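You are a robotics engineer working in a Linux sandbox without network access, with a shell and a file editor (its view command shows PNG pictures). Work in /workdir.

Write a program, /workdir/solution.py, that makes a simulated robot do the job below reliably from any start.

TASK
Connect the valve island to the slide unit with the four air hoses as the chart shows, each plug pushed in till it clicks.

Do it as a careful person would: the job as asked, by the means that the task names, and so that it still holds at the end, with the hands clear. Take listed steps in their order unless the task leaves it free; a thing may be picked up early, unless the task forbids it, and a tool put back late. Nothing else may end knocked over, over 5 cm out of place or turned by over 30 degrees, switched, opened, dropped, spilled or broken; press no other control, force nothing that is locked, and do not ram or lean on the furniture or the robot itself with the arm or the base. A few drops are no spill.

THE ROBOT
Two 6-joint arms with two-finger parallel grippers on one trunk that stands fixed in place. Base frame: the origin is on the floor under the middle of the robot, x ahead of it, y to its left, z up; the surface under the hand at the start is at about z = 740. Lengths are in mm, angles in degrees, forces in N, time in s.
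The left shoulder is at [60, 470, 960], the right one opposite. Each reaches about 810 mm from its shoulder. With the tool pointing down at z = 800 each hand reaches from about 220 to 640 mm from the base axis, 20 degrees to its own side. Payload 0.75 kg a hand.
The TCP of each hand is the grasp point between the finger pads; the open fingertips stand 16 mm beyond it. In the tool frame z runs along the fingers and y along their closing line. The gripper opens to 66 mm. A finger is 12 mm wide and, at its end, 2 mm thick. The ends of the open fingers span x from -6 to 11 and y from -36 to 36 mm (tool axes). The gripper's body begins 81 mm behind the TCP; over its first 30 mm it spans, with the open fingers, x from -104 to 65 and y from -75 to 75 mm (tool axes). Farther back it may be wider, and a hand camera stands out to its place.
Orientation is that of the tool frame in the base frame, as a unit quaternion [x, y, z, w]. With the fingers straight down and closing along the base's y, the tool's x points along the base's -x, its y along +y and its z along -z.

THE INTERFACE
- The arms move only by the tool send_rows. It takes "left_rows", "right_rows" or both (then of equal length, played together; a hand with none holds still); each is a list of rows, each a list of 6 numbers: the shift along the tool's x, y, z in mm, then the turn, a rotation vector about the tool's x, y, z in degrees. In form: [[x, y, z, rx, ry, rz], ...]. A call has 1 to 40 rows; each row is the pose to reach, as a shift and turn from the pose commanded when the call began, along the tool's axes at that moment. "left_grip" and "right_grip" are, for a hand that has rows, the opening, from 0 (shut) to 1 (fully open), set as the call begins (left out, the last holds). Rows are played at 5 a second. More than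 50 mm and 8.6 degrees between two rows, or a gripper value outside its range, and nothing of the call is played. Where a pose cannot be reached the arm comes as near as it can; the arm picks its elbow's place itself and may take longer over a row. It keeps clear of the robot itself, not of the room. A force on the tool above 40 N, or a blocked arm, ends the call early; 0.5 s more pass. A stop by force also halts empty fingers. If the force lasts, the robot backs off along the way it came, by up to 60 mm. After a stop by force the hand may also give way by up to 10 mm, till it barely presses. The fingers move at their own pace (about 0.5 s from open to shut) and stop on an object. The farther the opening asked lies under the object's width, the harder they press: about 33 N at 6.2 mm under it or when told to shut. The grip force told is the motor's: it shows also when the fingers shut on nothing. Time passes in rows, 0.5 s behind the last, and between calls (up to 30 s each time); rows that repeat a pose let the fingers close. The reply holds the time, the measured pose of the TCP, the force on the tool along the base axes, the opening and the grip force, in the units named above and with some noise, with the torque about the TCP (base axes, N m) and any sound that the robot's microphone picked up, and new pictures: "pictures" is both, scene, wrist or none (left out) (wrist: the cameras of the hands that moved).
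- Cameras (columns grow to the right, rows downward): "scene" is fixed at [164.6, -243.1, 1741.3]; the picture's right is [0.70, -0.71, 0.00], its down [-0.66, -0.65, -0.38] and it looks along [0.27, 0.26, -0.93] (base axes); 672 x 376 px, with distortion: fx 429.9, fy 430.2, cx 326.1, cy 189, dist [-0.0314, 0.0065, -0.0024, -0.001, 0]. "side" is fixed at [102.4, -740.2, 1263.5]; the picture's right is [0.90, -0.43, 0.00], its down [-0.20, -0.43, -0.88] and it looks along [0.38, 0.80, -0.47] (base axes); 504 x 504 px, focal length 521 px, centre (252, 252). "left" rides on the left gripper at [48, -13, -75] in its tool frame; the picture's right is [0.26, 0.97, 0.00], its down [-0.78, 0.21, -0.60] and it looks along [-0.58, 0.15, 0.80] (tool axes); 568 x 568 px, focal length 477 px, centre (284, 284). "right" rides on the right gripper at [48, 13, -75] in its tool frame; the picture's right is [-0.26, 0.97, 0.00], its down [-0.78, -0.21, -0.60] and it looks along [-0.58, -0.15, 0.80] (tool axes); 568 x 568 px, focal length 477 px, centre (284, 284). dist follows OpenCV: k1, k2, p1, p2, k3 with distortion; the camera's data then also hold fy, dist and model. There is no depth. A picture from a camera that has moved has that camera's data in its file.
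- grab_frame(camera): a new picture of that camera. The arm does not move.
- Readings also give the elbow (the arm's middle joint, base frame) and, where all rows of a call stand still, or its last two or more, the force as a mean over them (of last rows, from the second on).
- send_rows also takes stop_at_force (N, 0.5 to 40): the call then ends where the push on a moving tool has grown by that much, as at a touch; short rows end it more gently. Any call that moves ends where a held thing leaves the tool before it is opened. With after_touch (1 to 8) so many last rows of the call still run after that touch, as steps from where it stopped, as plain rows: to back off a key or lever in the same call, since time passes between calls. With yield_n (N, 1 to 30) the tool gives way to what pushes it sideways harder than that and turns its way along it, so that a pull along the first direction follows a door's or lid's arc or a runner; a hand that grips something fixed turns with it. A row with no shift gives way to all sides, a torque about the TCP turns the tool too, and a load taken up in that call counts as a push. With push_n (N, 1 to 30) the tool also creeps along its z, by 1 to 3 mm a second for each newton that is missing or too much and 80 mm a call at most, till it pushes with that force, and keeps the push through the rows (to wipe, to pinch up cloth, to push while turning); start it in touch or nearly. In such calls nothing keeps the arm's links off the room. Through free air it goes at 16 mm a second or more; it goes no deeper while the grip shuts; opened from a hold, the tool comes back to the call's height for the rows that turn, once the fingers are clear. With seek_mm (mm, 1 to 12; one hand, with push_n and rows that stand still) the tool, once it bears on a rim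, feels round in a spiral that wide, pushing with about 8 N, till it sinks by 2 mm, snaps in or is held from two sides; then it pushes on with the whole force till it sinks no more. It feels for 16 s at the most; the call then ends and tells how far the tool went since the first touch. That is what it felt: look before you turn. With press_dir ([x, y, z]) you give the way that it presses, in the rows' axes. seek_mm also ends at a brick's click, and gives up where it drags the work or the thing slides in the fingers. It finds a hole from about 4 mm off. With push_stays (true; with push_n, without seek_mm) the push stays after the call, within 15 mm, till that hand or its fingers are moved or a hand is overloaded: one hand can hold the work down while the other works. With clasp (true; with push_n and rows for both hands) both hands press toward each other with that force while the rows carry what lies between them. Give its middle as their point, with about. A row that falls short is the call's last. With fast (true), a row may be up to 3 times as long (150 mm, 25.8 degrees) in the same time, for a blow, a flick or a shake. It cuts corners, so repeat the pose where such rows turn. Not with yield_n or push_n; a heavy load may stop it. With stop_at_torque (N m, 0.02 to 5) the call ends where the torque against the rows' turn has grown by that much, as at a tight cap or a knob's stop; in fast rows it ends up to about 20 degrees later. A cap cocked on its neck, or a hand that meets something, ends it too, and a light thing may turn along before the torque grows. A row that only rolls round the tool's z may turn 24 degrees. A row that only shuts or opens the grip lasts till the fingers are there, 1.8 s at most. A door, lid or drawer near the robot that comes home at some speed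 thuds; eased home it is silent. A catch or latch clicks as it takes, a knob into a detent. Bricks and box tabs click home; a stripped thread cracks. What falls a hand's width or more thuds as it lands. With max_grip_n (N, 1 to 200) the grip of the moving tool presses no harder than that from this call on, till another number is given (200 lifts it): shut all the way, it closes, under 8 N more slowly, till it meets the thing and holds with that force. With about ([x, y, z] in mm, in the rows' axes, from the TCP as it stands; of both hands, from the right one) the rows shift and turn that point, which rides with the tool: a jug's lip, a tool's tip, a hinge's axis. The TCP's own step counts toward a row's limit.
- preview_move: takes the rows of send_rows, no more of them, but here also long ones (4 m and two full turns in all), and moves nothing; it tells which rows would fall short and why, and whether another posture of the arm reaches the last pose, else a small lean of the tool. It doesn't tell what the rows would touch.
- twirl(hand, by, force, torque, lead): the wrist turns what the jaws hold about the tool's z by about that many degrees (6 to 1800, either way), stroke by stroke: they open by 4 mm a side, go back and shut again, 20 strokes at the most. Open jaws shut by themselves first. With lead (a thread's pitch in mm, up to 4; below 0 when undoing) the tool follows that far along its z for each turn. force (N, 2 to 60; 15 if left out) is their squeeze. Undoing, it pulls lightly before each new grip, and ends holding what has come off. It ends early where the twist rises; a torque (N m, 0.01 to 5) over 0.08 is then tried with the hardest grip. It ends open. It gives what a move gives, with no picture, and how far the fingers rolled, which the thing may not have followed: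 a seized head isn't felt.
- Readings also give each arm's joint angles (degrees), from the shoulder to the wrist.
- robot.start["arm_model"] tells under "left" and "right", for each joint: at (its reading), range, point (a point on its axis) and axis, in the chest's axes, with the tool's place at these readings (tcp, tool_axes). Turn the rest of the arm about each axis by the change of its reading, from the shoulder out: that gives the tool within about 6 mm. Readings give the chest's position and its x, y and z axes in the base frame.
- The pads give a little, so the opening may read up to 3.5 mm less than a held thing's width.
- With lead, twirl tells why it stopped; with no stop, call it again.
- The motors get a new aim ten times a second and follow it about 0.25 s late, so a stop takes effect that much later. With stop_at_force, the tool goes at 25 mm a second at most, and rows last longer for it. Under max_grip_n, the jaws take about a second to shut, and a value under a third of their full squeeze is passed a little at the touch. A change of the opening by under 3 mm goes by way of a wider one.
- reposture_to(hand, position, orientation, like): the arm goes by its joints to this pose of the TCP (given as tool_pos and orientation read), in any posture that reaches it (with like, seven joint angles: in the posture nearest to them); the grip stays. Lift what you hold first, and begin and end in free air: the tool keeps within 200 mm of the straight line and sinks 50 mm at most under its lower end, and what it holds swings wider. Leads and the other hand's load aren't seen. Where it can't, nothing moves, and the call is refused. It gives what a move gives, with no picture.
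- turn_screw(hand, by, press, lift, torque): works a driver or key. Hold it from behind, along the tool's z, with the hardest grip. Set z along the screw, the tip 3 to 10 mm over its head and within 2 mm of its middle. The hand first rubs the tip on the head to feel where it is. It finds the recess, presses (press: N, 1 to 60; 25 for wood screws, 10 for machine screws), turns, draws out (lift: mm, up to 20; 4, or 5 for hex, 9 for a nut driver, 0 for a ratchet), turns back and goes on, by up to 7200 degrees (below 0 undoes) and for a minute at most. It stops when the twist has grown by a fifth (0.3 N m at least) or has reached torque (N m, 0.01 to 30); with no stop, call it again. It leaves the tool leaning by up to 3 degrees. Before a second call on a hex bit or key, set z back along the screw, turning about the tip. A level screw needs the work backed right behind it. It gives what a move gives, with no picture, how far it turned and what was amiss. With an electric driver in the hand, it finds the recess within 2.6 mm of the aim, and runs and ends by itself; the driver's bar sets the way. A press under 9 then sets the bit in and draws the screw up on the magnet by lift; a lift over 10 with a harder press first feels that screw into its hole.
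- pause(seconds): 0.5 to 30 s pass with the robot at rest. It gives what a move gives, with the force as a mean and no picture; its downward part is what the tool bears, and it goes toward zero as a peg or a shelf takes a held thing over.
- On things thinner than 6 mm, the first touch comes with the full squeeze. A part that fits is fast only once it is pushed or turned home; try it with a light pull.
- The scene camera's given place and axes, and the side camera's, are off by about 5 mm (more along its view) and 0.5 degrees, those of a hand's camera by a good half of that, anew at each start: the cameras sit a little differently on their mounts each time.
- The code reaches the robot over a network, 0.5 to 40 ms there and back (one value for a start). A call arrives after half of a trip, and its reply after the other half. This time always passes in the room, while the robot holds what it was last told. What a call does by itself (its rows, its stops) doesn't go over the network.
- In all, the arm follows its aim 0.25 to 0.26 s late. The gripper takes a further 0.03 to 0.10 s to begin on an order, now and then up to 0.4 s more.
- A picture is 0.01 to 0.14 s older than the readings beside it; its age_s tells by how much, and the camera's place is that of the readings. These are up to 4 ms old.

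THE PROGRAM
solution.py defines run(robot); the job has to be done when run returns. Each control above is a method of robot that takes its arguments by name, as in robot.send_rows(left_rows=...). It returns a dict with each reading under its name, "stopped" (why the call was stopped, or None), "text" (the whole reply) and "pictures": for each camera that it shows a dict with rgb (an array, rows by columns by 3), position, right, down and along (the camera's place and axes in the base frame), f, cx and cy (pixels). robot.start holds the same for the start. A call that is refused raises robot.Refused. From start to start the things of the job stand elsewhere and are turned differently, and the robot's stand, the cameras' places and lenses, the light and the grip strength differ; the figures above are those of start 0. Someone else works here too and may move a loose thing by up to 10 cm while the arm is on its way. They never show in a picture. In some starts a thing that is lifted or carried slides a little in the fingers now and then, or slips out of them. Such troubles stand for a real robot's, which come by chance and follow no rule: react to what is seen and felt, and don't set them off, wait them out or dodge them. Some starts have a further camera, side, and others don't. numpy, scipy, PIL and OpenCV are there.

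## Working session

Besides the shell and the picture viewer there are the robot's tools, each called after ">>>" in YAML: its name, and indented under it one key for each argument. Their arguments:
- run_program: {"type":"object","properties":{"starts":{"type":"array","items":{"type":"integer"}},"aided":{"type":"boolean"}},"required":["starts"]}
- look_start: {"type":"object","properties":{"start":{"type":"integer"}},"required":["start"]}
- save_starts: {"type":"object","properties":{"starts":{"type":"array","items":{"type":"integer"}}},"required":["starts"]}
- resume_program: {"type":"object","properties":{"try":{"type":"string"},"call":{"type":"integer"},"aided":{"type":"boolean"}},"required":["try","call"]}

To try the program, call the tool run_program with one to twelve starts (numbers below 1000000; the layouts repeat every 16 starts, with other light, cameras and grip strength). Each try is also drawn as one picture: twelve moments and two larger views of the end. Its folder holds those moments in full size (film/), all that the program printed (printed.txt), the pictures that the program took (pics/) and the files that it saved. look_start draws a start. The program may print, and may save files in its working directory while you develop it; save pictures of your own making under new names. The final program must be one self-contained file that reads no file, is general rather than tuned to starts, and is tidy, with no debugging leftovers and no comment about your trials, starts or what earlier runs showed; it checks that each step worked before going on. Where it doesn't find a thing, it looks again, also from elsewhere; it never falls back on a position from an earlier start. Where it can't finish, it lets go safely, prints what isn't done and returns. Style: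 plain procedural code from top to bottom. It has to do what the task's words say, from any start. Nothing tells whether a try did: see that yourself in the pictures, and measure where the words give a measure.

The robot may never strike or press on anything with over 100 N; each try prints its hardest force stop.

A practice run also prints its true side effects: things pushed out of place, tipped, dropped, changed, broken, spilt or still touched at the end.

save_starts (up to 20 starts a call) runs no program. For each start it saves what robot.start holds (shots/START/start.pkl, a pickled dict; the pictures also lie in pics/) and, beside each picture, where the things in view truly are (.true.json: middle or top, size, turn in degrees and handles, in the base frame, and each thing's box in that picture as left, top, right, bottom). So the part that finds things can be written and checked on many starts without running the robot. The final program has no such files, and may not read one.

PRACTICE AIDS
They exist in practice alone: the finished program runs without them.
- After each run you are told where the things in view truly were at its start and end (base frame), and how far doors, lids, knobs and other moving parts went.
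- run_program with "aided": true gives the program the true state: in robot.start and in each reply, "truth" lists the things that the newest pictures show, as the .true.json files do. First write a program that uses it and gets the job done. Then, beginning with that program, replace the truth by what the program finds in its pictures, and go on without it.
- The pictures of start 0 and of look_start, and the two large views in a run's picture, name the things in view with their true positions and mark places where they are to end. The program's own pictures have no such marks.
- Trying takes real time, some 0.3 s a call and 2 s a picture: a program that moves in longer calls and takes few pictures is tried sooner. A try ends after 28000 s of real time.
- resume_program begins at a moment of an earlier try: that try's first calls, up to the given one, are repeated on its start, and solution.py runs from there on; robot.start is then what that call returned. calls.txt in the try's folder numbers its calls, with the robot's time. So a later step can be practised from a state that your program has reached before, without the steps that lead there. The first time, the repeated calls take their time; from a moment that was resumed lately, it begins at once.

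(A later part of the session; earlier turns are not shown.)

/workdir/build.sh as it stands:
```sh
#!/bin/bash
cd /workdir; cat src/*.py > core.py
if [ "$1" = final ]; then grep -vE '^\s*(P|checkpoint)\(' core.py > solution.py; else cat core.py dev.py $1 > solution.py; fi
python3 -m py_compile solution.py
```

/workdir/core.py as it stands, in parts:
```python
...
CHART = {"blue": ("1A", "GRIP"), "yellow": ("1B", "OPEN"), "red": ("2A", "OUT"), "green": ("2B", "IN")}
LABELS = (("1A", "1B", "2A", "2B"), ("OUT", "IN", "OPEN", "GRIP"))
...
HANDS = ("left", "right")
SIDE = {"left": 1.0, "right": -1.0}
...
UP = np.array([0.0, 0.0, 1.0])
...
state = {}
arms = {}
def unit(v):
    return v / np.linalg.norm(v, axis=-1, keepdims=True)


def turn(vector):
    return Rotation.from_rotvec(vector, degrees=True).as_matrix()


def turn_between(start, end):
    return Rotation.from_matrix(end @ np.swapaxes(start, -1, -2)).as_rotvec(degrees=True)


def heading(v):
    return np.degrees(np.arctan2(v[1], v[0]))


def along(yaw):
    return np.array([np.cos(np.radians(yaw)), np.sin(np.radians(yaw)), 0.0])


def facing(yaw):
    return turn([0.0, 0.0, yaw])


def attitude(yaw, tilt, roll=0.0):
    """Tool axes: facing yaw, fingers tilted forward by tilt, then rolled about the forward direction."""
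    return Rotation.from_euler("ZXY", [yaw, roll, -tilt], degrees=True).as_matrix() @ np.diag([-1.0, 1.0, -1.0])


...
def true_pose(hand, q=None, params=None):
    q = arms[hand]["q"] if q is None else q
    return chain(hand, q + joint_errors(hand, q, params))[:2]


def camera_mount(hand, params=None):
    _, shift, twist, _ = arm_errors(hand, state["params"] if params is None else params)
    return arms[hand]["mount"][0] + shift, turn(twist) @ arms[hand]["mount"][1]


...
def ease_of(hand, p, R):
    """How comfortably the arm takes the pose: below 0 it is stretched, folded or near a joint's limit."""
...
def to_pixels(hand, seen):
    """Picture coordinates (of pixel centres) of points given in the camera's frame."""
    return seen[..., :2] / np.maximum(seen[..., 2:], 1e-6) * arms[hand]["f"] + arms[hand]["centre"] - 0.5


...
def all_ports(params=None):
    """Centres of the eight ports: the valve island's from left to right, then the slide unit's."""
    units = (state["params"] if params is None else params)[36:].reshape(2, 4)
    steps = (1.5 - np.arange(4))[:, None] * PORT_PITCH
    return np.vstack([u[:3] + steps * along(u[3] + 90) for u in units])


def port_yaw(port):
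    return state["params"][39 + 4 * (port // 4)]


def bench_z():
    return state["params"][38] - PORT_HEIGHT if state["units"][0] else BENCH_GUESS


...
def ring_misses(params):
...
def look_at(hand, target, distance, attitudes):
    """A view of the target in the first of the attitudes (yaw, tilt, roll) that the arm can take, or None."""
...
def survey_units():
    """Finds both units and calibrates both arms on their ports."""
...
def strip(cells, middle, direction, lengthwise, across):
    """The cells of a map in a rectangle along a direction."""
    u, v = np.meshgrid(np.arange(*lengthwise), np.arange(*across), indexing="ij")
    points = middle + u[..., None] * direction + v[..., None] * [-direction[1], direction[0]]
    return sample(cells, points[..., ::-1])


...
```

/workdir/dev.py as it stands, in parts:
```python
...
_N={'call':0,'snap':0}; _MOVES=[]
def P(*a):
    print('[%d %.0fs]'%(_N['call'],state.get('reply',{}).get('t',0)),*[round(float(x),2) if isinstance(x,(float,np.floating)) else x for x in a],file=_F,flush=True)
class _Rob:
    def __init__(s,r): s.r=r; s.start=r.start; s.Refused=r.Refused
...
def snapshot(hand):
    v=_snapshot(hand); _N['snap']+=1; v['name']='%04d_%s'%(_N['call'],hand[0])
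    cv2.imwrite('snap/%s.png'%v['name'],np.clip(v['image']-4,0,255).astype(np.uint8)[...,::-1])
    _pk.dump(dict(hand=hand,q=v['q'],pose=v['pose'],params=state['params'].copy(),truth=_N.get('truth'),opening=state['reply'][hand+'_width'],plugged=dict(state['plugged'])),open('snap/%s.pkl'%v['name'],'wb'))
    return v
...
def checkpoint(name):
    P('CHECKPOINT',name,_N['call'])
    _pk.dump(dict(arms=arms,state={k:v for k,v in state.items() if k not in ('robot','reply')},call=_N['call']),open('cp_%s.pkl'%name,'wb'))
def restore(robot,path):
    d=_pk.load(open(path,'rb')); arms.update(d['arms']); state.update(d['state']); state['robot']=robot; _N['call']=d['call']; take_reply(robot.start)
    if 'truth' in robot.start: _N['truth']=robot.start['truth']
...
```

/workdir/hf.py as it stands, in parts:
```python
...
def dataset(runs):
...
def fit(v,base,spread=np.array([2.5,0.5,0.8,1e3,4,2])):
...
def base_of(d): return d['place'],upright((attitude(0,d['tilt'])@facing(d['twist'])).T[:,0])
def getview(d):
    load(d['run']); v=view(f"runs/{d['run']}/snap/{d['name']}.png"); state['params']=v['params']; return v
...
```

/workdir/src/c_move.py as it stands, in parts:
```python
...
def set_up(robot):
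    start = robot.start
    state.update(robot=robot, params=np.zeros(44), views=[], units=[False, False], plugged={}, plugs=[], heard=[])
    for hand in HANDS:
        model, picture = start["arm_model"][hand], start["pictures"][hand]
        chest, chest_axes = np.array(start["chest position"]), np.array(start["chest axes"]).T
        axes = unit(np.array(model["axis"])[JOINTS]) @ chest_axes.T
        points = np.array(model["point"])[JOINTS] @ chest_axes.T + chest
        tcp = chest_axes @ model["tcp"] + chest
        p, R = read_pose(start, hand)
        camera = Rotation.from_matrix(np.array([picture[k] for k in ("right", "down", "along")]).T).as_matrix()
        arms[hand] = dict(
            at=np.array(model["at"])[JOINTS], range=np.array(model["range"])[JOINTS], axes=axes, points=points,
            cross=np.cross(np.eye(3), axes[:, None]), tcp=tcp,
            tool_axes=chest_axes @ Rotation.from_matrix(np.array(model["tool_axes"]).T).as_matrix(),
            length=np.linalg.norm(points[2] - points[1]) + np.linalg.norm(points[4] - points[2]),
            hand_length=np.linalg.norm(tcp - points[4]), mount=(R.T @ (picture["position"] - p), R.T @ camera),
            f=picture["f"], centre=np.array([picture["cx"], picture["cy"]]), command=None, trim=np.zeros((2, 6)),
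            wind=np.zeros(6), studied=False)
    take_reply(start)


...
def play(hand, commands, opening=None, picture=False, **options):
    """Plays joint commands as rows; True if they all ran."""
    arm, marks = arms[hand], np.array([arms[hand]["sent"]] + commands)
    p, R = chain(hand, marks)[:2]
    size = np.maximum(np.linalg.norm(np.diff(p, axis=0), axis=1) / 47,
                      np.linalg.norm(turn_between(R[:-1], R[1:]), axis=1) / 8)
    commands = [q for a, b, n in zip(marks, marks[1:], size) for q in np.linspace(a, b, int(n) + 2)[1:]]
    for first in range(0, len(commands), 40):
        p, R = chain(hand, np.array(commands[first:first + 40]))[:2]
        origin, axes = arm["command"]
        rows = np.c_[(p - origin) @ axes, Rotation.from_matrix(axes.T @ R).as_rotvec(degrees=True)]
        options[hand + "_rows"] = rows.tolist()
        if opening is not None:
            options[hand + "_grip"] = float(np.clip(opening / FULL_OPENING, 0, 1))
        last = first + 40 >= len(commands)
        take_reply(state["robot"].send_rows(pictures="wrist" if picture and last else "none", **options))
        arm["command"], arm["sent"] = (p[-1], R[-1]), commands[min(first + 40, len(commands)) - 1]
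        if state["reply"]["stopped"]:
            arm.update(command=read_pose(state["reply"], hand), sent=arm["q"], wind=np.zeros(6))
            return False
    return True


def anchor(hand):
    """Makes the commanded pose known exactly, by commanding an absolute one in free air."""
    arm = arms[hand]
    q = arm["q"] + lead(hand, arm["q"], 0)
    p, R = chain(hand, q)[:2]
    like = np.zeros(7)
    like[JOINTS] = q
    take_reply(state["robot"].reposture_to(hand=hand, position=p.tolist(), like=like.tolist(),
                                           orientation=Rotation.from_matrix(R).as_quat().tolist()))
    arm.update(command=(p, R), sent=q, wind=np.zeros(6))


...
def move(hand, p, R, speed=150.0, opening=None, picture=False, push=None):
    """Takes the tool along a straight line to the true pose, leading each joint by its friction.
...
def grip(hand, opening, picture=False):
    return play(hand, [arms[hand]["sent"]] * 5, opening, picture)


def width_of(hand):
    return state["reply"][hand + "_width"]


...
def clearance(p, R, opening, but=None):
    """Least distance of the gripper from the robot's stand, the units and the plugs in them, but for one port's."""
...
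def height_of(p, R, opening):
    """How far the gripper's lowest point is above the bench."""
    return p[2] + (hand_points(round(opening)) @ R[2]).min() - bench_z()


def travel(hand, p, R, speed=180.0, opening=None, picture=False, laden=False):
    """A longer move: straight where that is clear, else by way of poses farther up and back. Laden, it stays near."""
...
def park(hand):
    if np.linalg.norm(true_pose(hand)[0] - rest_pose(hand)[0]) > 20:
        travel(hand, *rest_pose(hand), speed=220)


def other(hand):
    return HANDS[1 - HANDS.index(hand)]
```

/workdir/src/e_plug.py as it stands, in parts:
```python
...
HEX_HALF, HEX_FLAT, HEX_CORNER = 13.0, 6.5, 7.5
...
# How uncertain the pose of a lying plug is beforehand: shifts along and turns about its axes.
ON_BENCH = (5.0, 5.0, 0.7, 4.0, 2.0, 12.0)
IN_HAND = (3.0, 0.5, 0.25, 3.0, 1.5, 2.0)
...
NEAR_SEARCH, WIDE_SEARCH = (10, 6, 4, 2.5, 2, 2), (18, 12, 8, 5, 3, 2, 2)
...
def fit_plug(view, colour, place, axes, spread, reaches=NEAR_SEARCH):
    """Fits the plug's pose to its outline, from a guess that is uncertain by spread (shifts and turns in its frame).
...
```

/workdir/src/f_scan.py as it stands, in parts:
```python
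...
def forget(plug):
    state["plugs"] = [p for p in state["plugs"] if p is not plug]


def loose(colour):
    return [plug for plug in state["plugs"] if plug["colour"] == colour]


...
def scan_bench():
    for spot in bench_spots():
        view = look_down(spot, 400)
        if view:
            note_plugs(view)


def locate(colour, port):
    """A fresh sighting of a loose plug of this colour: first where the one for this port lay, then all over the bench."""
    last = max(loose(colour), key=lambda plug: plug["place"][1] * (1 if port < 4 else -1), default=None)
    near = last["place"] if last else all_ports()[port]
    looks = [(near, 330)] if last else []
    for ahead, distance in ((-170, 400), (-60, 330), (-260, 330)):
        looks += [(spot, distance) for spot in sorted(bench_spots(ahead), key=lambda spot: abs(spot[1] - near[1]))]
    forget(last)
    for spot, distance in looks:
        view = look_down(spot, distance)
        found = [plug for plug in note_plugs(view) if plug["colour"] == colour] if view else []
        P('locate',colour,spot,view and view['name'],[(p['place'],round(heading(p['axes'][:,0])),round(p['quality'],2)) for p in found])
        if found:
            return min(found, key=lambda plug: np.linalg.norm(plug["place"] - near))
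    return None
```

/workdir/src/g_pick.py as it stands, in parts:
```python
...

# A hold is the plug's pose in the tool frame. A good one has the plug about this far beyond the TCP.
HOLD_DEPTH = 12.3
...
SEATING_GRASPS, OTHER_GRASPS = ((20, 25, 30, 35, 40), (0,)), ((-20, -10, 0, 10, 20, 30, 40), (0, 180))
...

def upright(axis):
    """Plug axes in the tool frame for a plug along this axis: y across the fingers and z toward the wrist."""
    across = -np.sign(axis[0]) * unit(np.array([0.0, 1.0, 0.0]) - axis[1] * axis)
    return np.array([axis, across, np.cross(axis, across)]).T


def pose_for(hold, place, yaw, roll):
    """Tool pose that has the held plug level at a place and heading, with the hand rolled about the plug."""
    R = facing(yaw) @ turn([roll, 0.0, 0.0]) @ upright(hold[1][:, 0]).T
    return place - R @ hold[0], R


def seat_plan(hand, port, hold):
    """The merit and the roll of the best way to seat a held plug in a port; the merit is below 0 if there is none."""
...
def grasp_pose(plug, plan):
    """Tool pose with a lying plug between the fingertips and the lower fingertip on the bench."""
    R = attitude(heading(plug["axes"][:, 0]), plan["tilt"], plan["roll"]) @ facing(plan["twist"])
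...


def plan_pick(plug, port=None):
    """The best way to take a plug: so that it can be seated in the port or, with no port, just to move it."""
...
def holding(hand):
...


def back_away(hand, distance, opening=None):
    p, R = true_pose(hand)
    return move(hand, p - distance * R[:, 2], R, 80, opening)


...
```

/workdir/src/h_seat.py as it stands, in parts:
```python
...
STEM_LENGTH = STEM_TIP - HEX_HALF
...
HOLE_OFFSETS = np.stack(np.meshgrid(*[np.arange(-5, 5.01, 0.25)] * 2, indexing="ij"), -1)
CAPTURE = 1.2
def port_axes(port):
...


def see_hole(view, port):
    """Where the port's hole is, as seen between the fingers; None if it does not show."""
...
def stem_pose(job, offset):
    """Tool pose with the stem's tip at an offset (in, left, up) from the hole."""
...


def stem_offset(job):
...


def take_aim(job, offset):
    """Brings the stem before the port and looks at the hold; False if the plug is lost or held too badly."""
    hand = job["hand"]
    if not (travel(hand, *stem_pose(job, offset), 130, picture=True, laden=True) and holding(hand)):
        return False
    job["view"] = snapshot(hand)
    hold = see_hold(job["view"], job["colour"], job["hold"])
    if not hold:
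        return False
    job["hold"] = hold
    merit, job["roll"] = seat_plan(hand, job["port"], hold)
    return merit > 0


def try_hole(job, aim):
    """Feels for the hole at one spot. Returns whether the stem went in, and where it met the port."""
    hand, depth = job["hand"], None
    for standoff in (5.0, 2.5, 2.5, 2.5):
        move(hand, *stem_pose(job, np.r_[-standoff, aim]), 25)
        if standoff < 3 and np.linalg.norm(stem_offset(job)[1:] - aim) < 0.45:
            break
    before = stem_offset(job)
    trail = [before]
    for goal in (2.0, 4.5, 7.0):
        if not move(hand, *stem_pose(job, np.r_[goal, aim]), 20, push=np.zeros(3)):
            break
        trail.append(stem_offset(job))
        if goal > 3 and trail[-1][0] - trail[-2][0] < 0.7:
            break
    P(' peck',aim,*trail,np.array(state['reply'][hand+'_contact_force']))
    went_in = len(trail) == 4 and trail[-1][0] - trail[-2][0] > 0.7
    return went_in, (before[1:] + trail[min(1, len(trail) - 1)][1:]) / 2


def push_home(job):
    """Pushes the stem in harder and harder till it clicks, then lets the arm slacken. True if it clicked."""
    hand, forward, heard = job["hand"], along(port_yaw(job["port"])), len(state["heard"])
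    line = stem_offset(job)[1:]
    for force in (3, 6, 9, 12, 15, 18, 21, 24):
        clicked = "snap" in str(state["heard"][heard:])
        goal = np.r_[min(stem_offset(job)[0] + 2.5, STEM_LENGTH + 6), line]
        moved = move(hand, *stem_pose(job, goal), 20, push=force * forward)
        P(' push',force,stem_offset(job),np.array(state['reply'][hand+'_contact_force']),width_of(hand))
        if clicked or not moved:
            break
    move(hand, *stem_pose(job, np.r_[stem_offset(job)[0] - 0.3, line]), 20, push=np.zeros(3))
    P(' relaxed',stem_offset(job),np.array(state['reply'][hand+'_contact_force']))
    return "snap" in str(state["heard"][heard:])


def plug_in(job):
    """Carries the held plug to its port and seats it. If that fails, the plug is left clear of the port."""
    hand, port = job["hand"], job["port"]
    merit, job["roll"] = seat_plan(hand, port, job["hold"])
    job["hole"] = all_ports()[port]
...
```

```bash
cd /workdir && cat > src/f_tool.py <<'E'


# ---------------------------------------------------------------- seeing the plug in the hand

# A hold is the plug's pose in the tool frame. Changes of it are shifts along and turns about the plug's axes.
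HOLD_SPREAD = np.array([2.5, 0.5, 0.8, 1e3, 4.0, 2.0])
HOLD_GRID = np.array(list(product(np.arange(-7, 7.1, 1.4), [0], range(-3, 4), (-15, 0, 15, 30), range(-15, 16, 3), (-3, 0, 3))))
# Rims that show as arcs: place along the plug, radius, half of the arc, and number of points.
ARCS = ((-22.0, 3.0, 60, 5), (-13.6, 5.2, 90, 9), (24.7, 2.9, 50, 5))


def upright(axis):
    """Plug axes in the tool frame for a plug along this axis: y across the fingers and z toward the wrist."""
    across = -np.sign(axis[0]) * unit(np.array([0.0, 1.0, 0.0]) - axis[1] * axis)
    return np.array([axis, across, np.cross(axis, across)]).T


def edge_maps(image):
    """For twelve directions: how clearly each pixel lies on an edge across that direction (0 to 1)."""
    log, (u, v), maps = np.log(image + 25), np.meshgrid(np.arange(-8, 9), np.arange(-8, 9)), []
    for angle in np.radians(15 * np.arange(12)):
        across, lengthwise = u * np.cos(angle) + v * np.sin(angle), v * np.cos(angle) - u * np.sin(angle)
        kernel = across * np.exp(-(across / 0.9) ** 2 / 2 - (lengthwise / 2.5) ** 2 / 2)
        slope = np.linalg.norm(cv2.filter2D(log, -1, (kernel / (kernel * across).sum()).astype(np.float32)), axis=2)
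        maps.append(slope / (slope + 0.05))
    return np.array(maps)


@lru_cache(maxsize=None)
def plug_edges():
    """Points and their edges' directions on the hexagon and on the arcs, and the two faces at each hexagon point."""
    angles, end = np.radians(60 * np.arange(7)), np.array([HEX_HALF - 0.25, 0.0, 0.0])
    rim, hexagon, faces, arcs = (HEX_CORNER - 0.1) * np.c_[np.zeros(7), np.cos(angles), np.sin(angles)], [], [], []
    for i in range(6):
        for a, b, count, beside in ((rim[i] - end, rim[i] + end, 6, i - 1), (rim[i] + end, rim[i + 1] + end, 3, i),
                                    (rim[i] - end, rim[i + 1] - end, 3, i)):
            hexagon += [(a + (k + 0.5) / count * (b - a), unit(b - a)) for k in range(count)]
            faces += [(i, beside)] * count
    for x, radius, half, count in ARCS:
        for t in np.radians(np.linspace(-half, half, count)):
            arcs.append(((x, radius * np.sin(t), radius * np.cos(t)), (0, np.cos(t), -np.sin(t))))
    return np.array(hexagon), np.array(arcs), np.array(faces), unit(rim[:-1] + rim[1:])


def hold_scores(hand, maps, hold, changes):
    """How well the picture's edges bear out each change of a hold."""
    (hexagon, arcs, faces, normals), (eye, camera) = plug_edges(), camera_mount(hand)
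    spun = hold[1] @ Rotation.from_euler("ZYX", changes[:, :2:-1], degrees=True).as_matrix()
    unspun = hold[1] @ Rotation.from_euler("ZY", changes[:, :3:-1], degrees=True).as_matrix()
    centres = hold[0] + changes[:, :3] @ hold[1].T - eye
    shown = ((-np.einsum("nij,ni->nj", spun, centres) @ normals.T - HEX_FLAT) / 20).clip(0, 1)
    scores = -0.5 * np.log1p((changes / HOLD_SPREAD) ** 2).sum(1)
    for axes, edges, weights in ((spun, hexagon, shown[:, faces].max(2)), (unspun, arcs, 1.0)):
        turned = np.swapaxes(axes, 1, 2) @ camera
        seen = edges[:, 0] @ turned + (centres @ camera)[:, None]
        pixels = to_pixels(hand, seen)
        run = to_pixels(hand, seen + edges[:, 1] @ turned) - pixels
        direction = np.round(np.degrees(np.arctan2(run[..., 0], -run[..., 1])) / 15) % 12
        found = map_coordinates(maps, [direction, pixels[..., 1], pixels[..., 0]], order=1, mode="nearest")
        scores += (weights * (found - 0.25)).sum(1)
    return scores


def see_hold(view, hold):
    """The hold as a view shows it, sought round an earlier one; None if the plug cannot be made out."""
    hand, maps, chance = view["hand"], edge_maps(view["image"][:440]), np.random.default_rng(0)
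    soft, sharp = gaussian_filter(maps, (0, 2, 2)), gaussian_filter(maps, (0, 0.6, 0.6))
    for _ in range(2):
        hold = hold[0] * [1, 0, 1], upright(unit(hold[1][:, 0] * [1, 0, 1]))
        changes = HOLD_GRID[np.argsort(-hold_scores(hand, soft, hold, HOLD_GRID))[:16]]
        for size in np.geomspace(1, 0.12, 14):
            trials = changes + size * chance.normal(size=(60, 1, 6)) * [0.8, 0.25, 0.4, 4, 1.5, 1.2]
            trials[0] = changes
            scores = hold_scores(hand, soft if size > 0.6 else sharp, hold, trials.reshape(-1, 6)).reshape(60, -1)
            changes = trials[scores.argmax(0), np.arange(16)]
        change = changes[scores.max(0).argmax()]
        hold = hold[0] + hold[1] @ change[:3], hold[1] @ Rotation.from_euler("ZY", change[:3:-1], degrees=True).as_matrix()
        P(' hold',view['name'],hold[0],'tilt',np.degrees(np.arcsin(hold[1][2,0])),'tip',hold[0]+25*hold[1][:,0],'w',view['opening'],'change',change,'score',scores.max())
        if scores.max() > 17 and (np.abs(change) < 2.5 * HOLD_SPREAD).all():
            break
    return hold if scores.max() > 14 else None
E
python3 - <<'E'
s=open('src/g_pick.py').read()
a=s.index('def upright'); b=s.index('def pose_for')
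s=s[:a]+s[b:]
s=s.replace("# A hold is the plug's pose in the tool frame. A good one has the plug about this far beyond the TCP.","# How far beyond the TCP a plug lies in a good hold.")
a=s.index('def back_away'); 
s=s[:a]+'''def back_away(hand, distance=45.0):
    p, R = true_pose(hand)
    move(hand, p - distance * R[:, 2], R, 80)
    if arms[hand]["adrift"]:
        anchor(hand)


def let_go(hand, opening=22.0):
    grip(hand, opening)
    back_away(hand)


def touch_down(hand, p, R):
    """Lowers the fingertips till they bear lightly on the bench, which is expected with the tool at the pose."""
    for height in (3.0, 0.5, -1.5, -3.5, -5.5, -7.5):
        goal = p + height * UP
        if not move(hand, goal, R, 40):
            return False
        short, force = true_pose(hand)[0][2] - goal[2], state["reply"][hand + "_contact_force"][2]
        if short + force / 5 > 2:
            P(' down',height,short,force)
            return True
    return False


def pick(plug, plan):
    """Takes a plug by its hexagon and lifts it. Returns the hold, or None with the hand empty."""
    hand, opening = plan["hand"], plan["opening"]
    park(other(hand))
    for height, wider, spread in ((45, 8, ON_BENCH), (20, 0, (2.0, 2.0, 0.3, 4.0, 2.0, 4.0))):
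        p, R = grasp_pose(plug, plan)
        if not travel(hand, p - height * R[:, 2], R, opening=opening + wider, picture=True):
            P('no way to hover')
            return None
        view = snapshot(hand)
        place, axes, quality = fit_plug(view, plug["colour"], plug["place"], plug["axes"], spread, WIDE_SEARCH)
        P('hover',view['name'],place-plug['place'],place[2]-bench_z(),turn_between(plug['axes'],axes),quality)
        if quality < 0.4:
            back_away(hand, 50 - height)
            return None
        plug.update(place=place, axes=axes)
    p, R = grasp_pose(plug, plan)
    if clearance(p, R, opening) < 0 or not touch_down(hand, p, R):
        P('no touch',clearance(p, R, opening))
        back_away(hand)
        return None
    landed = true_pose(hand)[0]
    P('landed',landed-p,'height',height_of(*true_pose(hand),opening))
    move(hand, landed - abs(plan["roll"]) / 15 * UP, R, 40)
    grip(hand, 0, picture=True)
    p, R = true_pose(hand)
    place = (plug["place"] + np.clip(landed[2] - grasp_pose(plug, plan)[0][2], -8, 1.5) * UP - p) @ R
    P('gripped',width_of(hand),place)
    hold = holding(hand) and see_hold(snapshot(hand), (place, R.T @ plug["axes"]))
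    if not hold:
        let_go(hand, opening + 3)
        return None
    back_away(hand)
    return hold


def spots_for(plug, port):
    """Clear places and headings on the bench for a plug to lie in, the handiest first."""
    middle, yaw = all_ports().mean(0), heading(plug["axes"][:, 0])
    others = [p["place"] for p in state["plugs"] if p is not plug]
    anchors = [all_ports()[p] for p, colour in state["plugged"].items() if colour == plug["colour"]]
    spots = []
    for ahead, aside, swing in product(range(110, 260, 35), range(-300, 301, 50), range(-90, 91, 30)):
        place = np.array([middle[0] - ahead, plug["place"][1] + aside, bench_z() + HEX_FLAT])
        if (place[0] > 260 and all(np.linalg.norm(place - p) > 55 for p in others)
                and all(np.linalg.norm(place - p) < 520 for p in anchors)):
            cost = np.linalg.norm(place - plug["place"]) + 1.5 * abs(swing) + 0.3 * abs(place[1] - all_ports()[port][1])
            spots.append((cost + 100 * sum(shadow(p, place) for p in state["plugged"]), place, yaw + swing))
    return [spot[1:] for spot in sorted(spots, key=lambda spot: spot[0])]


def shadow(port, place):
    """How much a plug in this port and its hose would be in the way of taking one that lies at the place."""
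    middle, mouth = all_ports().mean(0), all_ports()[port]
    outward = (place[1] - mouth[1]) * np.sign(mouth[1] - middle[1])
    if mouth[0] - place[0] < 130 and abs(outward) < 70:
        return 3
    return int(-abs(mouth[1] - middle[1]) < outward < 30)


def put_down(hand, plug, hold, port):
    """Lays the held plug where it can be taken for its port even if the hose swings it round, and lets go."""
    p, R = true_pose(hand)
    plug.update(place=p + R @ hold[0], axes=R @ hold[1])
    tries = 0
    for place, yaw in spots_for(plug, port) if holding(hand) else []:
        p, R = pose_for(hold, place, yaw, 0)
        p = p + max(0.5, 0.5 - height_of(p, R, 14)) * UP
        if min(ease_of(hand, p, R), ease_of(hand, p + 40 * UP, R)) > 0.2 and clearance(p, R, 24) > 15:
            tries += 1
            swings = (0,) if tries > 150 else (35, -35, 0)
            if all(plan_pick(dict(place=place + 10 * along(yaw + swing), axes=facing(yaw + swing)), port) for swing in swings):
                P('put down',place,yaw,tries)
                if travel(hand, p + 40 * UP, R, 120, laden=True) or not holding(hand):
                    break
    p, R = true_pose(hand)
    plug.update(place=p + R @ hold[0], axes=R @ hold[1])
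    drop = min(height_of(p, R, 14), plug["place"][2] - bench_z() - HEX_CORNER) - 1
    if holding(hand) and clearance(p - drop * UP, R, 24) > 0:
        move(hand, p - drop * UP, R, 60)
    let_go(hand, 24)
    plug["place"][2] = bench_z() + HEX_FLAT
'''
open('src/g_pick.py','w').write(s)

s=open('src/c_move.py').read()
s=s.replace('wind=np.zeros(6), studied=False)','wind=np.zeros(6), studied=False, adrift=True)')
s=s.replace('sent=arm["q"], wind=np.zeros(6))','sent=arm["q"], wind=np.zeros(6), adrift=True)')
s=s.replace('arm.update(command=(p, R), sent=q, wind=np.zeros(6))','arm.update(command=(p, R), sent=q, wind=np.zeros(6), adrift=False)')
open('src/c_move.py','w').write(s)

s=open('src/e_plug.py').read()
import re
s=re.sub(r'IN_HAND = .*\n','',s)
s=s.replace("ON_BENCH = (5.0, 5.0, 0.7, 4.0, 2.0, 12.0)","ON_BENCH = (5.0, 5.0, 0.4, 4.0, 2.0, 12.0)")
open('src/e_plug.py','w').write(s)

s=open('src/h_seat.py').read()
s=s.replace('hold = see_hold(job["view"], job["colour"], job["hold"])','hold = see_hold(job["view"], job["hold"])')
a=s.index('def try_hole'); 
s=s[:a]+'''def try_hole(job, aim):
    """Feels gently for the hole at one spot. Returns whether the stem seems to go in, and where it met the port."""
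    hand = job["hand"]
    for standoff in (5.0, 2.5, 2.5, 2.5):
        move(hand, *stem_pose(job, np.r_[-standoff, aim]), 25)
        if standoff < 3 and np.linalg.norm(stem_offset(job)[1:] - aim) < 0.45:
            break
    trail = [stem_offset(job)]
    for depth in (2.0, 5.0):
        move(hand, *stem_pose(job, np.r_[depth, aim]), 20, push=np.zeros(3))
        trail.append(stem_offset(job))
    P(' peck',aim,*trail,np.array(state['reply'][hand+'_contact_force']))
    return holding(hand) and trail[2][0] > min(3.0, trail[1][0] + 0.7), (trail[0][1:] + trail[1][1:]) / 2


def push_home(job):
    """Pushes the stem in harder and harder till it clicks, then lets the arm slacken. True if it clicked."""
    hand, forward, heard = job["hand"], along(port_yaw(job["port"])), len(state["heard"])
    line = stem_offset(job)[1:]
    for force in (3, 6, 9, 12, 15, 18, 21, 24):
        clicked = "snap" in str(state["heard"][heard:])
        goal = np.r_[min(stem_offset(job)[0] + 2.5, STEM_LENGTH + 6), line]
        moved = move(hand, *stem_pose(job, goal), 20, push=force * forward)
        P(' push',force,stem_offset(job),np.array(state['reply'][hand+'_contact_force']),width_of(hand))
        if clicked or not moved or (force > 3 and stem_offset(job)[0] < 4.5):
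            break
    move(hand, *stem_pose(job, np.r_[stem_offset(job)[0] - 0.3, line]), 20, push=np.zeros(3))
    P(' relaxed',stem_offset(job),np.array(state['reply'][hand+'_contact_force']))
    return "snap" in str(state["heard"][heard:])


def plug_in(job):
    """Carries the held plug to its port and seats it. If that fails, the plug is left clear of the port."""
    hand, port = job["hand"], job["port"]
    merit, job["roll"] = seat_plan(hand, port, job["hold"])
    job["hole"] = all_ports()[port]
    if merit < 0 or not take_aim(job, (-50, 0, 15)):
        return False
    belief = 1 / (1 + ((HOLE_OFFSETS / [1.0, 1.3]) ** 2).sum(-1) / 4) ** 3
    for attempt in range(12):
        aim = HOLE_OFFSETS.reshape(-1, 2)[gaussian_filter(belief, 3).argmax()]
        if not take_aim(job, (-9, *aim) if attempt % 3 else (-22, -1.5 * SIDE[hand], -8)):
            break
        hole = None if attempt % 3 else see_hole(job["view"], port)
        P(' hole',port,None if hole is None else hole-all_ports()[port],'roll',job['roll'])
        job["hole"] = job["hole"] if hole is None else hole
        went_in, met = try_hole(job, aim)
        if went_in and push_home(job):
            P('SEATED',port,hand,'attempt',attempt,'met',met)
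            return True
        belief *= 1 - 0.85 / (1 + (np.linalg.norm(HOLE_OFFSETS - met, axis=-1) / CAPTURE) ** 6)
        move(hand, *stem_pose(job, np.r_[-6, stem_offset(job)[1:]]), 25)
    move(hand, *stem_pose(job, (-40, 0, 10)), 60)
    return False


# ---------------------------------------------------------------- checking the seated plugs

def seated_plug(view, port):
    """The pose of the plug in a port and the gap before its hexagon, as a view shows them; None if it does not."""
    axes = port_axes(port)
    guesses = [(all_ports()[port] - (HEX_HALF + gap) * axes[:, 0], axes @ turn([spin, 0, 0])) for gap in (0, 5, 10) for spin in (0, 30)]
    fits = [fit_plug(view, state["plugged"][port], *guess, (3.0, 1.0, 0.4, 10.0, 1.5, 2.0)) for guess in guesses]
    place, _, quality = max(fits, key=lambda fit: fit[2])
    gap = (all_ports()[port] - place) @ axes[:, 0] - HEX_HALF
    P(' seen',view['name'],port,'gap',gap,quality)
    return dict(place=place, axes=axes, gap=gap) if quality > 0.55 else None


def is_empty(view, port):
    """Whether a view shows the port's open hole."""
    return see_hole(view, port) is not None


def reseat(port, plug):
    """Grips a plug that stands in its port but not deep enough, and pushes it home."""
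    holds = [(hand, (np.array([0, 0, HOLD_DEPTH - 2]), attitude(0, tilt).T)) for hand in HANDS for tilt in SEATING_GRASPS[0]]
    hand, hold = max(holds, key=lambda way: seat_plan(way[0], port, way[1])[0])
    merit, roll = seat_plan(hand, port, hold)
    p, R = pose_for(hold, plug["place"], port_yaw(port), roll)
    park(other(hand))
    if merit > 0 and travel(hand, p - 45 * R[:, 2], R, opening=22):
        if move(hand, p, R, 50) and grip(hand, 0) and holding(hand):
            p, R = true_pose(hand)
            hold = (plug["place"] - p) @ R, R.T @ plug["axes"]
            P('RESEAT',port,push_home(dict(hand=hand, port=port, hold=hold, roll=roll, hole=all_ports()[port])))
        let_go(hand)


def check_ports():
    """Looks at every seated plug; pushes home those that stand out and strikes those that are gone. True if all is well."""
    faults, doubts = {}, {port: [] for port in state["plugged"]}
    for hand, ports in zip(HANDS, (range(4), range(4, 8))):
        for yaw, tilt, roll in ((0, 0, 0), (-25, 5, -15), (0, 22, 0), (-40, 15, -10)):
            todo = [port for port in ports if port in doubts]
            attitudes = [(SIDE[hand] * (yaw - swing), tilt + swing / 2, SIDE[hand] * (roll - swing / 2)) for swing in (0, 10, 20, 30)]
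            view = todo and look_at(hand, all_ports()[todo].mean(0), 230, attitudes)
            for port in todo if view else []:
                plug = seated_plug(view, port)
                if plug and plug["gap"] < 2:
                    del doubts[port]
                elif plug or is_empty(view, port):
                    faults[port] = plug
    faults = {port: plug for port, plug in faults.items() if port in doubts}
    P('CHECK',doubts,faults)
    for port, plug in faults.items():
        if plug:
            reseat(port, plug)
        else:
            del state["plugged"][port]
    return not faults
'''
open('src/h_seat.py','w').write(s)
E
cat > src/i_run.py <<'E'


# ---------------------------------------------------------------- the job

def ports_of(colour):
    return [4 * side + LABELS[side].index(label) for side, label in enumerate(CHART[colour])]


def open_ends():
    """Colour and port of each hose end that is still to be seated, the inner hoses first."""
    ends = [(colour, port) for colour in reversed(CHART) for port in ports_of(colour)]
    return [end for end in ends if end[1] not in state["plugged"]]


def next_end(tries):
    """The end to do next. A loose plug that others would get in the way of goes before these."""
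    ends = open_ends()
    plugs = {end: last_seen(*end) for end in ends}
    shadows = np.array([[a != b and plugs[b] is not None and shadow(a[1], plugs[b]["place"]) for b in ends] for a in ends], int)
    costs = np.arange(len(ends)) + 10 * (shadows.sum(1) - shadows.sum(0)) + [100 * (tries[port] // 4) for _, port in ends]
    return ends[costs.argmin()]


def connect_end(colour, port):
    """One go at getting a hose's loose plug into this port."""
    plug = locate(colour, port)
    if not plug:
        return
    ports = [end[1] for end in open_ends() if end[0] == colour]
    port = ports[0] if plug["place"][1] > all_ports()[:, 1].mean() else ports[-1]
    direct = plan_pick(plug, port)
    plan = direct or plan_pick(plug)
    P('PLAN',colour,port,bool(direct),plan)
    hold = plan and pick(plug, plan)
    if not hold:
        return
    job = dict(hand=plan["hand"], port=port, hold=hold)
    if direct and plug_in(job):
        let_go(plan["hand"])
        state["plugged"][port] = colour
        forget(plug)
    else:
        put_down(plan["hand"], plug, job["hold"], port)


def connect_all():
    tries = np.zeros(8, int)
    for _ in range(4):
        while any(tries[port] < 12 for _, port in open_ends()):
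            colour, port = next_end(tries)
            checkpoint('%s%d_%d'%(colour,port,_N['call']))
            tries[port] += 1
            connect_end(colour, port)
        if check_ports():
            return True
    return False


def run(robot):
    set_up(robot)
    if survey_units():
        P(state['params'][36:],np.std(ring_misses(state['params'])))
        scan_bench()
        connect_all()
    for hand in HANDS:
        park(hand)
    for colour, port in open_ends():
        print(f"Not done: the {colour} hose is not plugged into {LABELS[port // 4][port % 4]}.")
    P('END',state['plugged'])
E
python3 - <<'E'
s=open('/workdir/src/f_scan.py').read()
s=s.replace('''def locate(colour, port):''','''def last_seen(colour, port):
    """The latest sighting of the loose plug that is meant for this port, or None."""
    return max(loose(colour), key=lambda plug: plug["place"][1] * (1 if port < 4 else -1), default=None)


def locate(colour, port):''')
s=s.replace('''    last = max(loose(colour), key=lambda plug: plug["place"][1] * (1 if port < 4 else -1), default=None)
''','''    last = last_seen(colour, port)
''')
open('/workdir/src/f_scan.py','w').write(s)
s=open('/workdir/dev.py').read()
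s=s.replace("def P(*a):\n","def P(*a):\n    a=[str(x).replace('np.float64','').replace('array','').replace('np.int64','') if isinstance(x,(list,dict,tuple)) else x for x in a]\n")
s=s.replace("arms.update(d['arms']);","arms.update(d['arms']); [a.setdefault('adrift',False) for a in arms.values()];")
open('/workdir/dev.py','w').write(s)
E
echo 'run=_wrap(run)' > full.py; ./build.sh full.py
cat > t25.py <<'E'
from hf import *
import time
core.P=lambda *a:print(*[round(float(x),2) if isinstance(x,(float,np.floating)) else x for x in a])
D=[d for d in dataset(['017_start48','017_start49','017_start50','017_start52'])]
for d in D[1::11]:
    v=getview(d); v['name']=d['name']; t=time.time(); see_hold(v,base_of(d)); print(d['twist'],round(time.time()-t,2))
E
python3 t25.py | paste - - | cut -c1-220
```

```text
 hold 0045_l [ 0.38  0.04 13.93] tilt 24.54 tip [-22.36   0.16  24.31] w 13.5 change [-0.52  0.04 -0.4   1.32 -0.46  0.28] score 25.2	0 0.73
 hold 0133_r [-1.01 -0.07 12.78] tilt 30.41 tip [-22.56  -0.63  25.43] w 13.6 change [ 0.37 -0.07  0.19 -3.55  0.42 -1.28] score 22.0	0 0.67
 hold 0231_r [-0.24 -0.23 13.83] tilt 23.88 tip [-23.1   -0.39  23.95] w 13.3 change [-0.44 -0.23  0.19  5.81 -1.12 -0.36] score 18.41	0 0.67
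 hold 0105_l [-3.73  0.55 15.35] tilt 23.87 tip [-26.59   0.29  25.46] w 13.9 change [ 1.67  0.55 -0.07  2.33 -1.12 -0.6 ] score 25.02	0 0.66
 hold 0187_l [-1.82  0.25 14.82] tilt 18.98 tip [-25.46  -0.09  22.95] w 11.9 change [ 1.92  0.25  0.23 24.95 -1.02 -0.8 ] score 25.33	0 0.66
 hold 0069_r [-0.01  0.14 12.7 ] tilt 24.7 tip [-22.72  -0.26  23.15] w 13.7 change [ 0.66  0.14 -0.09 -0.72 -0.3  -0.92] score 23.47	0 0.67
 hold 0161_r [-0.42  0.19 12.89] tilt 24.42 tip [-23.18  -0.08  23.23] w 13.7 change [ 0.77  0.19 -0.1  -2.49 -0.58 -0.61] score 24.52	0 0.66
 hold 0280_r [-0.9   0.26 13.55] tilt 24.32 tip [-23.68   0.26  23.85] w 13.6 change [ 0.36  0.26 -0.54  0.35 -0.68  0.01] score 24.06	0 0.71
 hold 0055_l [ 1.61 -0.4  10.12] tilt 17.46 tip [25.45 -0.71 17.62] w 13.6 change [ 0.72  0.4   1.31  1.84 -2.54  0.71] score 24.57	180 0.67
 hold 0174_r [-0.37  0.14 13.94] tilt 25.44 tip [-22.94  -0.1   24.68] w 13.6 change [ 1.22  0.14 -0.68  0.45  0.44 -0.56] score 22.14	0 0.67
 hold 0271_r [ 0.7   0.23 18.47] tilt 35.54 tip [-19.64  -0.04  33.  ] w 11.8 change [ 0.92  0.23 -1.69 31.54  0.54 -0.62] score 22.41	0 0.67
 hold 0374_l [ 0.56 -0.23 12.38] tilt 19.18 tip [-23.05  -0.1   20.59] w 13.5 change [ 0.12 -0.23 -0.36  1.32 -0.82  0.28] score 28.37	0 0.66
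```

```bash
cd /workdir && python3 - <<'E'
s=open('src/i_run.py').read()
s=s.replace('''    """One go at getting a hose's loose plug into this port."""
    plug = locate(colour, port)
    if not plug:
        return
''','''    """One go at getting a hose's loose plug into this port. False if no such plug is to be found."""
    plug = locate(colour, port)
    if not plug:
        return False
''').replace('''    if not hold:
        return
    job''','''    if not hold:
        return True
    job''').replace('''job["hold"], port)

''','''job["hold"], port)
    return True

''',1).replace('''            tries[port] += 1
            connect_end(colour, port)
''','''            tries[port] += 1 if connect_end(colour, port) else 6
''')
open('src/i_run.py','w').write(s)
E
./build.sh full.py
cat > summ.py <<'E'
import sys,re,glob
for run in sorted(glob.glob('runs/%s_*'%sys.argv[1])):
    L=open(run+'/out.txt').read().split('\n'); o=[]
    for l in L:
        c=re.match(r'\[(\d+)',l); c=c.group(1) if c else ''
        if m:=re.search(r"PLAN (\w+) (\d) (\w+) (.*)",l):
            p=eval(m.group(4)); o.append('\n  @%s %s%s '%(c,m.group(1)[0],m.group(2))+('NOPLAN' if not p else '%s t%d r%d%s%s'%(p['hand'][0],p['tilt'],p['roll'],' tw' if p['twist'] else '','' if m.group(3)=='True' else ' RELOC')))
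        elif m:=re.search(r'SEATED \d \w+ attempt (\d+)',l): o.append('OK%s'%m.group(1))
        elif m:=re.search(r'gripped (\S+)',l):
            if not 11<float(m.group(1))<15.2: o.append('W'+m.group(1))
        elif m:=re.search(r'hover .* (\S+)$',l):
            if float(m.group(1))<0.4: o.append('HOVERFAIL')
        elif m:=re.search(r'score (\S+)',l):
            if float(m.group(1))<17: o.append('S'+m.group(1))
        elif 'locate' in l and l.endswith('[]'): o.append('?')
        elif 'put down' in l: o.append('PUT')
        elif 'STOPPED' in l: o.append('STOP@%s(%s)'%(c,l.split('):')[-1][:40]))
        elif 'no touch' in l or 'no way' in l or 'RESEAT' in l or 'DRAG' in l: o.append(l)
        elif 'heard' in l and 'snap' not in l: o.append('@'+c+l.split('heard')[1][:24])
        elif 'CHECK ' in l: o.append('\n  '+l[:150])
        elif 'END' in l: o.append('\n  END@%s %d'%(c,l.count(':')))
    t=' '.join(o).split('\n')
    t=[x for x in t if '-v' in sys.argv or not re.match(r'\s*@\d+ \w\d \w t\d+ r-?\d+ OK0\s*$',x)]
    print(run[5:],' |'.join(x.strip() for x in t))
E
```

```text
(no output)
```

>>> run_program:
  starts: [64,65,67,69,70,71]

```text
start 64: the program ran to its end; ended at 611 s after 248 calls; force stops 0; side effects: none; picture: runs/018_start64/film.png
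truly, at the start (base frame, mm): blue air hose middle [426.0, 57.0, 743.0]; blue plug middle [389.0, 349.0, 746.0], turned -172.0 degrees; blue plug middle [489.0, -231.0, 746.0], turned -153.0 degrees; yellow air hose middle [276.0, -18.0, 743.0]; yellow plug middle [282.0, 279.0, 746.0], turned 175.0 degrees; yellow plug middle [271.0, -316.0, 746.0], turned 175.0 degrees; red air hose middle [487.0, 20.0, 743.0]; red plug middle [533.0, 314.0, 746.0], turned 166.0 degrees; red plug middle [428.0, -271.0, 746.0], turned 171.0 degrees; green air hose middle [327.0, -20.0, 743.0]; green plug middle [326.0, 277.0, 746.0], turned 176.0 degrees; green plug middle [328.0, -317.0, 746.0], turned 177.0 degrees
truly, at the end (base frame, mm): blue air hose middle [412.0, -60.0, 755.0]; blue plug middle [518.0, 151.0, 780.0], turned -89.0 degrees; blue plug middle [517.0, -251.0, 780.0], turned 91.0 degrees; yellow air hose middle [379.0, -46.0, 757.0]; yellow plug middle [517.0, 107.0, 780.0], turned 14.0 degrees; yellow plug middle [517.0, -207.0, 780.0], turned -92.0 degrees; red air hose middle [458.0, -9.0, 765.0]; red plug middle [517.0, 63.0, 780.0], turned -90.0 degrees; red plug middle [517.0, -119.0, 780.0], turned 106.0 degrees; green air hose middle [368.0, -68.0, 754.0]; green plug middle [517.0, 19.0, 780.0], turned -89.0 degrees; green plug middle [517.0, -163.0, 780.0], turned 122.0 degrees

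start 65: the program ran to its end; ended at 632 s after 257 calls; force stops 0; side effects: none; picture: runs/018_start65/film.png
truly, at the start (base frame, mm): blue air hose middle [425.0, 15.0, 743.0]; blue plug middle [399.0, 308.0, 746.0], turned 180.0 degrees; blue plug middle [478.0, -275.0, 746.0], turned -172.0 degrees; yellow air hose middle [281.0, -116.0, 743.0]; yellow plug middle [269.0, 181.0, 746.0], turned 178.0 degrees; yellow plug middle [294.0, -413.0, 746.0], turned 179.0 degrees; red air hose middle [362.0, -7.0, 743.0]; red plug middle [316.0, 287.0, 746.0], turned -172.0 degrees; red plug middle [407.0, -301.0, 746.0], turned -149.0 degrees; green air hose middle [408.0, -160.0, 743.0]; green plug middle [457.0, 132.0, 746.0], turned 174.0 degrees; green plug middle [358.0, -454.0, 746.0], turned 170.0 degrees
truly, at the end (base frame, mm): blue air hose middle [416.0, -86.0, 753.0]; blue plug middle [517.0, 101.0, 780.0], turned 14.0 degrees; blue plug middle [517.0, -301.0, 780.0], turned 91.0 degrees; yellow air hose middle [379.0, -97.0, 758.0]; yellow plug middle [517.0, 57.0, 780.0], turned -90.0 degrees; yellow plug middle [517.0, -257.0, 780.0], turned 154.0 degrees; red air hose middle [368.0, -82.0, 754.0]; red plug middle [517.0, 13.0, 780.0], turned -89.0 degrees; red plug middle [517.0, -169.0, 780.0], turned 93.0 degrees; green air hose middle [450.0, -141.0, 754.0]; green plug middle [517.0, -31.0, 780.0], turned 88.0 degrees; green plug middle [517.0, -213.0, 779.0], turned 94.0 degrees

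start 67: the program ran to its end; ended at 657 s after 262 calls; force stops 0; side effects: none; picture: runs/018_start67/film.png
truly, at the start (base frame, mm): blue air hose middle [454.0, -71.0, 744.0]; blue plug middle [434.0, 225.0, 746.0], turned -176.0 degrees; blue plug middle [460.0, -367.0, 747.0], turned -91.0 degrees; yellow air hose middle [318.0, -180.0, 743.0]; yellow plug middle [277.0, 115.0, 746.0], turned -176.0 degrees; yellow plug middle [361.0, -474.0, 746.0], turned -176.0 degrees; red air hose middle [452.0, -188.0, 743.0]; red plug middle [432.0, 107.0, 746.0], turned -130.0 degrees; red plug middle [476.0, -483.0, 746.0], turned -179.0 degrees; green air hose middle [335.0, -48.0, 743.0]; green plug middle [279.0, 244.0, 746.0], turned -173.0 degrees; green plug middle [392.0, -340.0, 746.0], turned -173.0 degrees
truly, at the end (base frame, mm): blue air hose middle [399.0, -150.0, 755.0]; blue plug middle [517.0, 51.0, 780.0], turned -65.0 degrees; blue plug middle [517.0, -351.0, 779.0], turned -169.0 degrees; yellow air hose middle [379.0, -148.0, 759.0]; yellow plug middle [517.0, 7.0, 780.0], turned -91.0 degrees; yellow plug middle [517.0, -307.0, 780.0], turned -84.0 degrees; red air hose middle [402.0, -186.0, 755.0]; red plug middle [517.0, -37.0, 780.0], turned 90.0 degrees; red plug middle [517.0, -219.0, 780.0], turned -101.0 degrees; green air hose middle [368.0, -171.0, 755.0]; green plug middle [517.0, -81.0, 780.0], turned -88.0 degrees; green plug middle [517.0, -263.0, 780.0], turned -113.0 degrees

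start 69: the program ran to its end; ended at 608 s after 240 calls; force stops 0; side effects: none; picture: runs/018_start69/film.png
truly, at the start (base frame, mm): blue air hose middle [417.0, -69.0, 744.0]; blue plug middle [459.0, 223.0, 746.0], turned 175.0 degrees; blue plug middle [378.0, -361.0, 747.0], turned -105.0 degrees; yellow air hose middle [310.0, -30.0, 743.0]; yellow plug middle [344.0, 266.0, 746.0], turned 169.0 degrees; yellow plug middle [276.0, -325.0, 746.0], turned 170.0 degrees; red air hose middle [410.0, -151.0, 743.0]; red plug middle [438.0, 139.0, 747.0], turned -86.0 degrees; red plug middle [375.0, -444.0, 746.0], turned 169.0 degrees; green air hose middle [350.0, -136.0, 743.0]; green plug middle [390.0, 159.0, 746.0], turned 168.0 degrees; green plug middle [310.0, -431.0, 746.0], turned 169.0 degrees
truly, at the end (base frame, mm): blue air hose middle [400.0, -108.0, 758.0]; blue plug middle [517.0, 101.0, 780.0], turned -22.0 degrees; blue plug middle [517.0, -301.0, 780.0], turned -131.0 degrees; yellow air hose middle [389.0, -113.0, 757.0]; yellow plug middle [517.0, 57.0, 780.0], turned -2.0 degrees; yellow plug middle [517.0, -257.0, 780.0], turned -114.0 degrees; red air hose middle [384.0, -126.0, 755.0]; red plug middle [517.0, 13.0, 780.0], turned -87.0 degrees; red plug middle [517.0, -169.0, 780.0], turned -106.0 degrees; green air hose middle [367.0, -128.0, 756.0]; green plug middle [517.0, -31.0, 780.0], turned -89.0 degrees; green plug middle [517.0, -213.0, 780.0], turned -159.0 degrees

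start 70: the program ran to its end; ended at 678 s after 261 calls; force stops 0; side effects: none; picture: runs/018_start70/film.png
truly, at the start (base frame, mm): blue air hose middle [403.0, -103.0, 743.0]; blue plug middle [405.0, 195.0, 746.0], turned 174.0 degrees; blue plug middle [402.0, -400.0, 746.0], turned 173.0 degrees; yellow air hose middle [354.0, -254.0, 744.0]; yellow plug middle [273.0, 30.0, 747.0], turned -66.0 degrees; yellow plug middle [415.0, -545.0, 746.0], turned 177.0 degrees; red air hose middle [380.0, -217.0, 743.0]; red plug middle [389.0, 79.0, 746.0], turned 171.0 degrees; red plug middle [360.0, -510.0, 746.0], turned -168.0 degrees; green air hose middle [299.0, -39.0, 743.0]; green plug middle [338.0, 256.0, 746.0], turned 173.0 degrees; green plug middle [261.0, -334.0, 746.0], turned 169.0 degrees
truly, at the end (base frame, mm): blue air hose middle [361.0, -131.0, 754.0]; blue plug middle [467.0, 51.0, 780.0], turned -87.0 degrees; blue plug middle [467.0, -351.0, 780.0], turned -91.0 degrees; yellow air hose middle [335.0, -127.0, 755.0]; yellow plug middle [467.0, 7.0, 780.0], turned 87.0 degrees; yellow plug middle [467.0, -307.0, 780.0], turned -94.0 degrees; red air hose middle [340.0, -126.0, 757.0]; red plug middle [467.0, -37.0, 780.0], turned -84.0 degrees; red plug middle [467.0, -219.0, 780.0], turned -89.0 degrees; green air hose middle [317.0, -166.0, 757.0]; green plug middle [467.0, -81.0, 780.0], turned -90.0 degrees; green plug middle [467.0, -263.0, 780.0], turned -99.0 degrees

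start 71: the program ran to its end; ended at 627 s after 242 calls; force stops 0; side effects: none; picture: runs/018_start71/film.png
truly, at the start (base frame, mm): blue air hose middle [373.0, -28.0, 743.0]; blue plug middle [393.0, 268.0, 746.0], turned 177.0 degrees; blue plug middle [352.0, -325.0, 746.0], turned 173.0 degrees; yellow air hose middle [323.0, -95.0, 743.0]; yellow plug middle [325.0, 202.0, 746.0], turned 175.0 degrees; yellow plug middle [321.0, -393.0, 746.0], turned 176.0 degrees; red air hose middle [534.0, -206.0, 743.0]; red plug middle [471.0, 85.0, 746.0], turned -178.0 degrees; red plug middle [602.0, -496.0, 746.0], turned -174.0 degrees; green air hose middle [382.0, -156.0, 743.0]; green plug middle [351.0, 137.0, 747.0], turned -73.0 degrees; green plug middle [386.0, -453.0, 746.0], turned 165.0 degrees
truly, at the end (base frame, mm): blue air hose middle [449.0, -148.0, 757.0]; blue plug middle [567.0, 51.0, 780.0], turned -90.0 degrees; blue plug middle [567.0, -351.0, 780.0], turned -92.0 degrees; yellow air hose middle [430.0, -147.0, 759.0]; yellow plug middle [567.0, 7.0, 780.0], turned -89.0 degrees; yellow plug middle [567.0, -307.0, 780.0], turned -102.0 degrees; red air hose middle [422.0, -157.0, 754.0]; red plug middle [567.0, -37.0, 780.0], turned 89.0 degrees; red plug middle [567.0, -219.0, 779.0], turned -170.0 degrees; green air hose middle [420.0, -179.0, 755.0]; green plug middle [567.0, -81.0, 780.0], turned 87.0 degrees; green plug middle [567.0, -263.0, 780.0], turned 118.0 degrees
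```

```bash
cd /workdir && python3 summ.py 018
```

```text
018_start64  |@34 r4 r t30 r0 OK1 |[247 608s] CHECK {} {} |END@248 8
018_start65  |@160 y1 l t25 r10 OK1 |[256 628s] CHECK {} {} |END@257 8
018_start67  |@119 g3 l t35 r0 PUT |[261 654s] CHECK {} {} |END@262 8
018_start69  |[239 605s] CHECK {} {} |END@240 8
018_start70  |@157 y6 r t30 r0 OK1 |@220 b7 r t-10 r0 RELOC PUT |[260 675s] CHECK {} {} |END@261 8
018_start71  |[241 623s] CHECK {} {} |END@242 8
```

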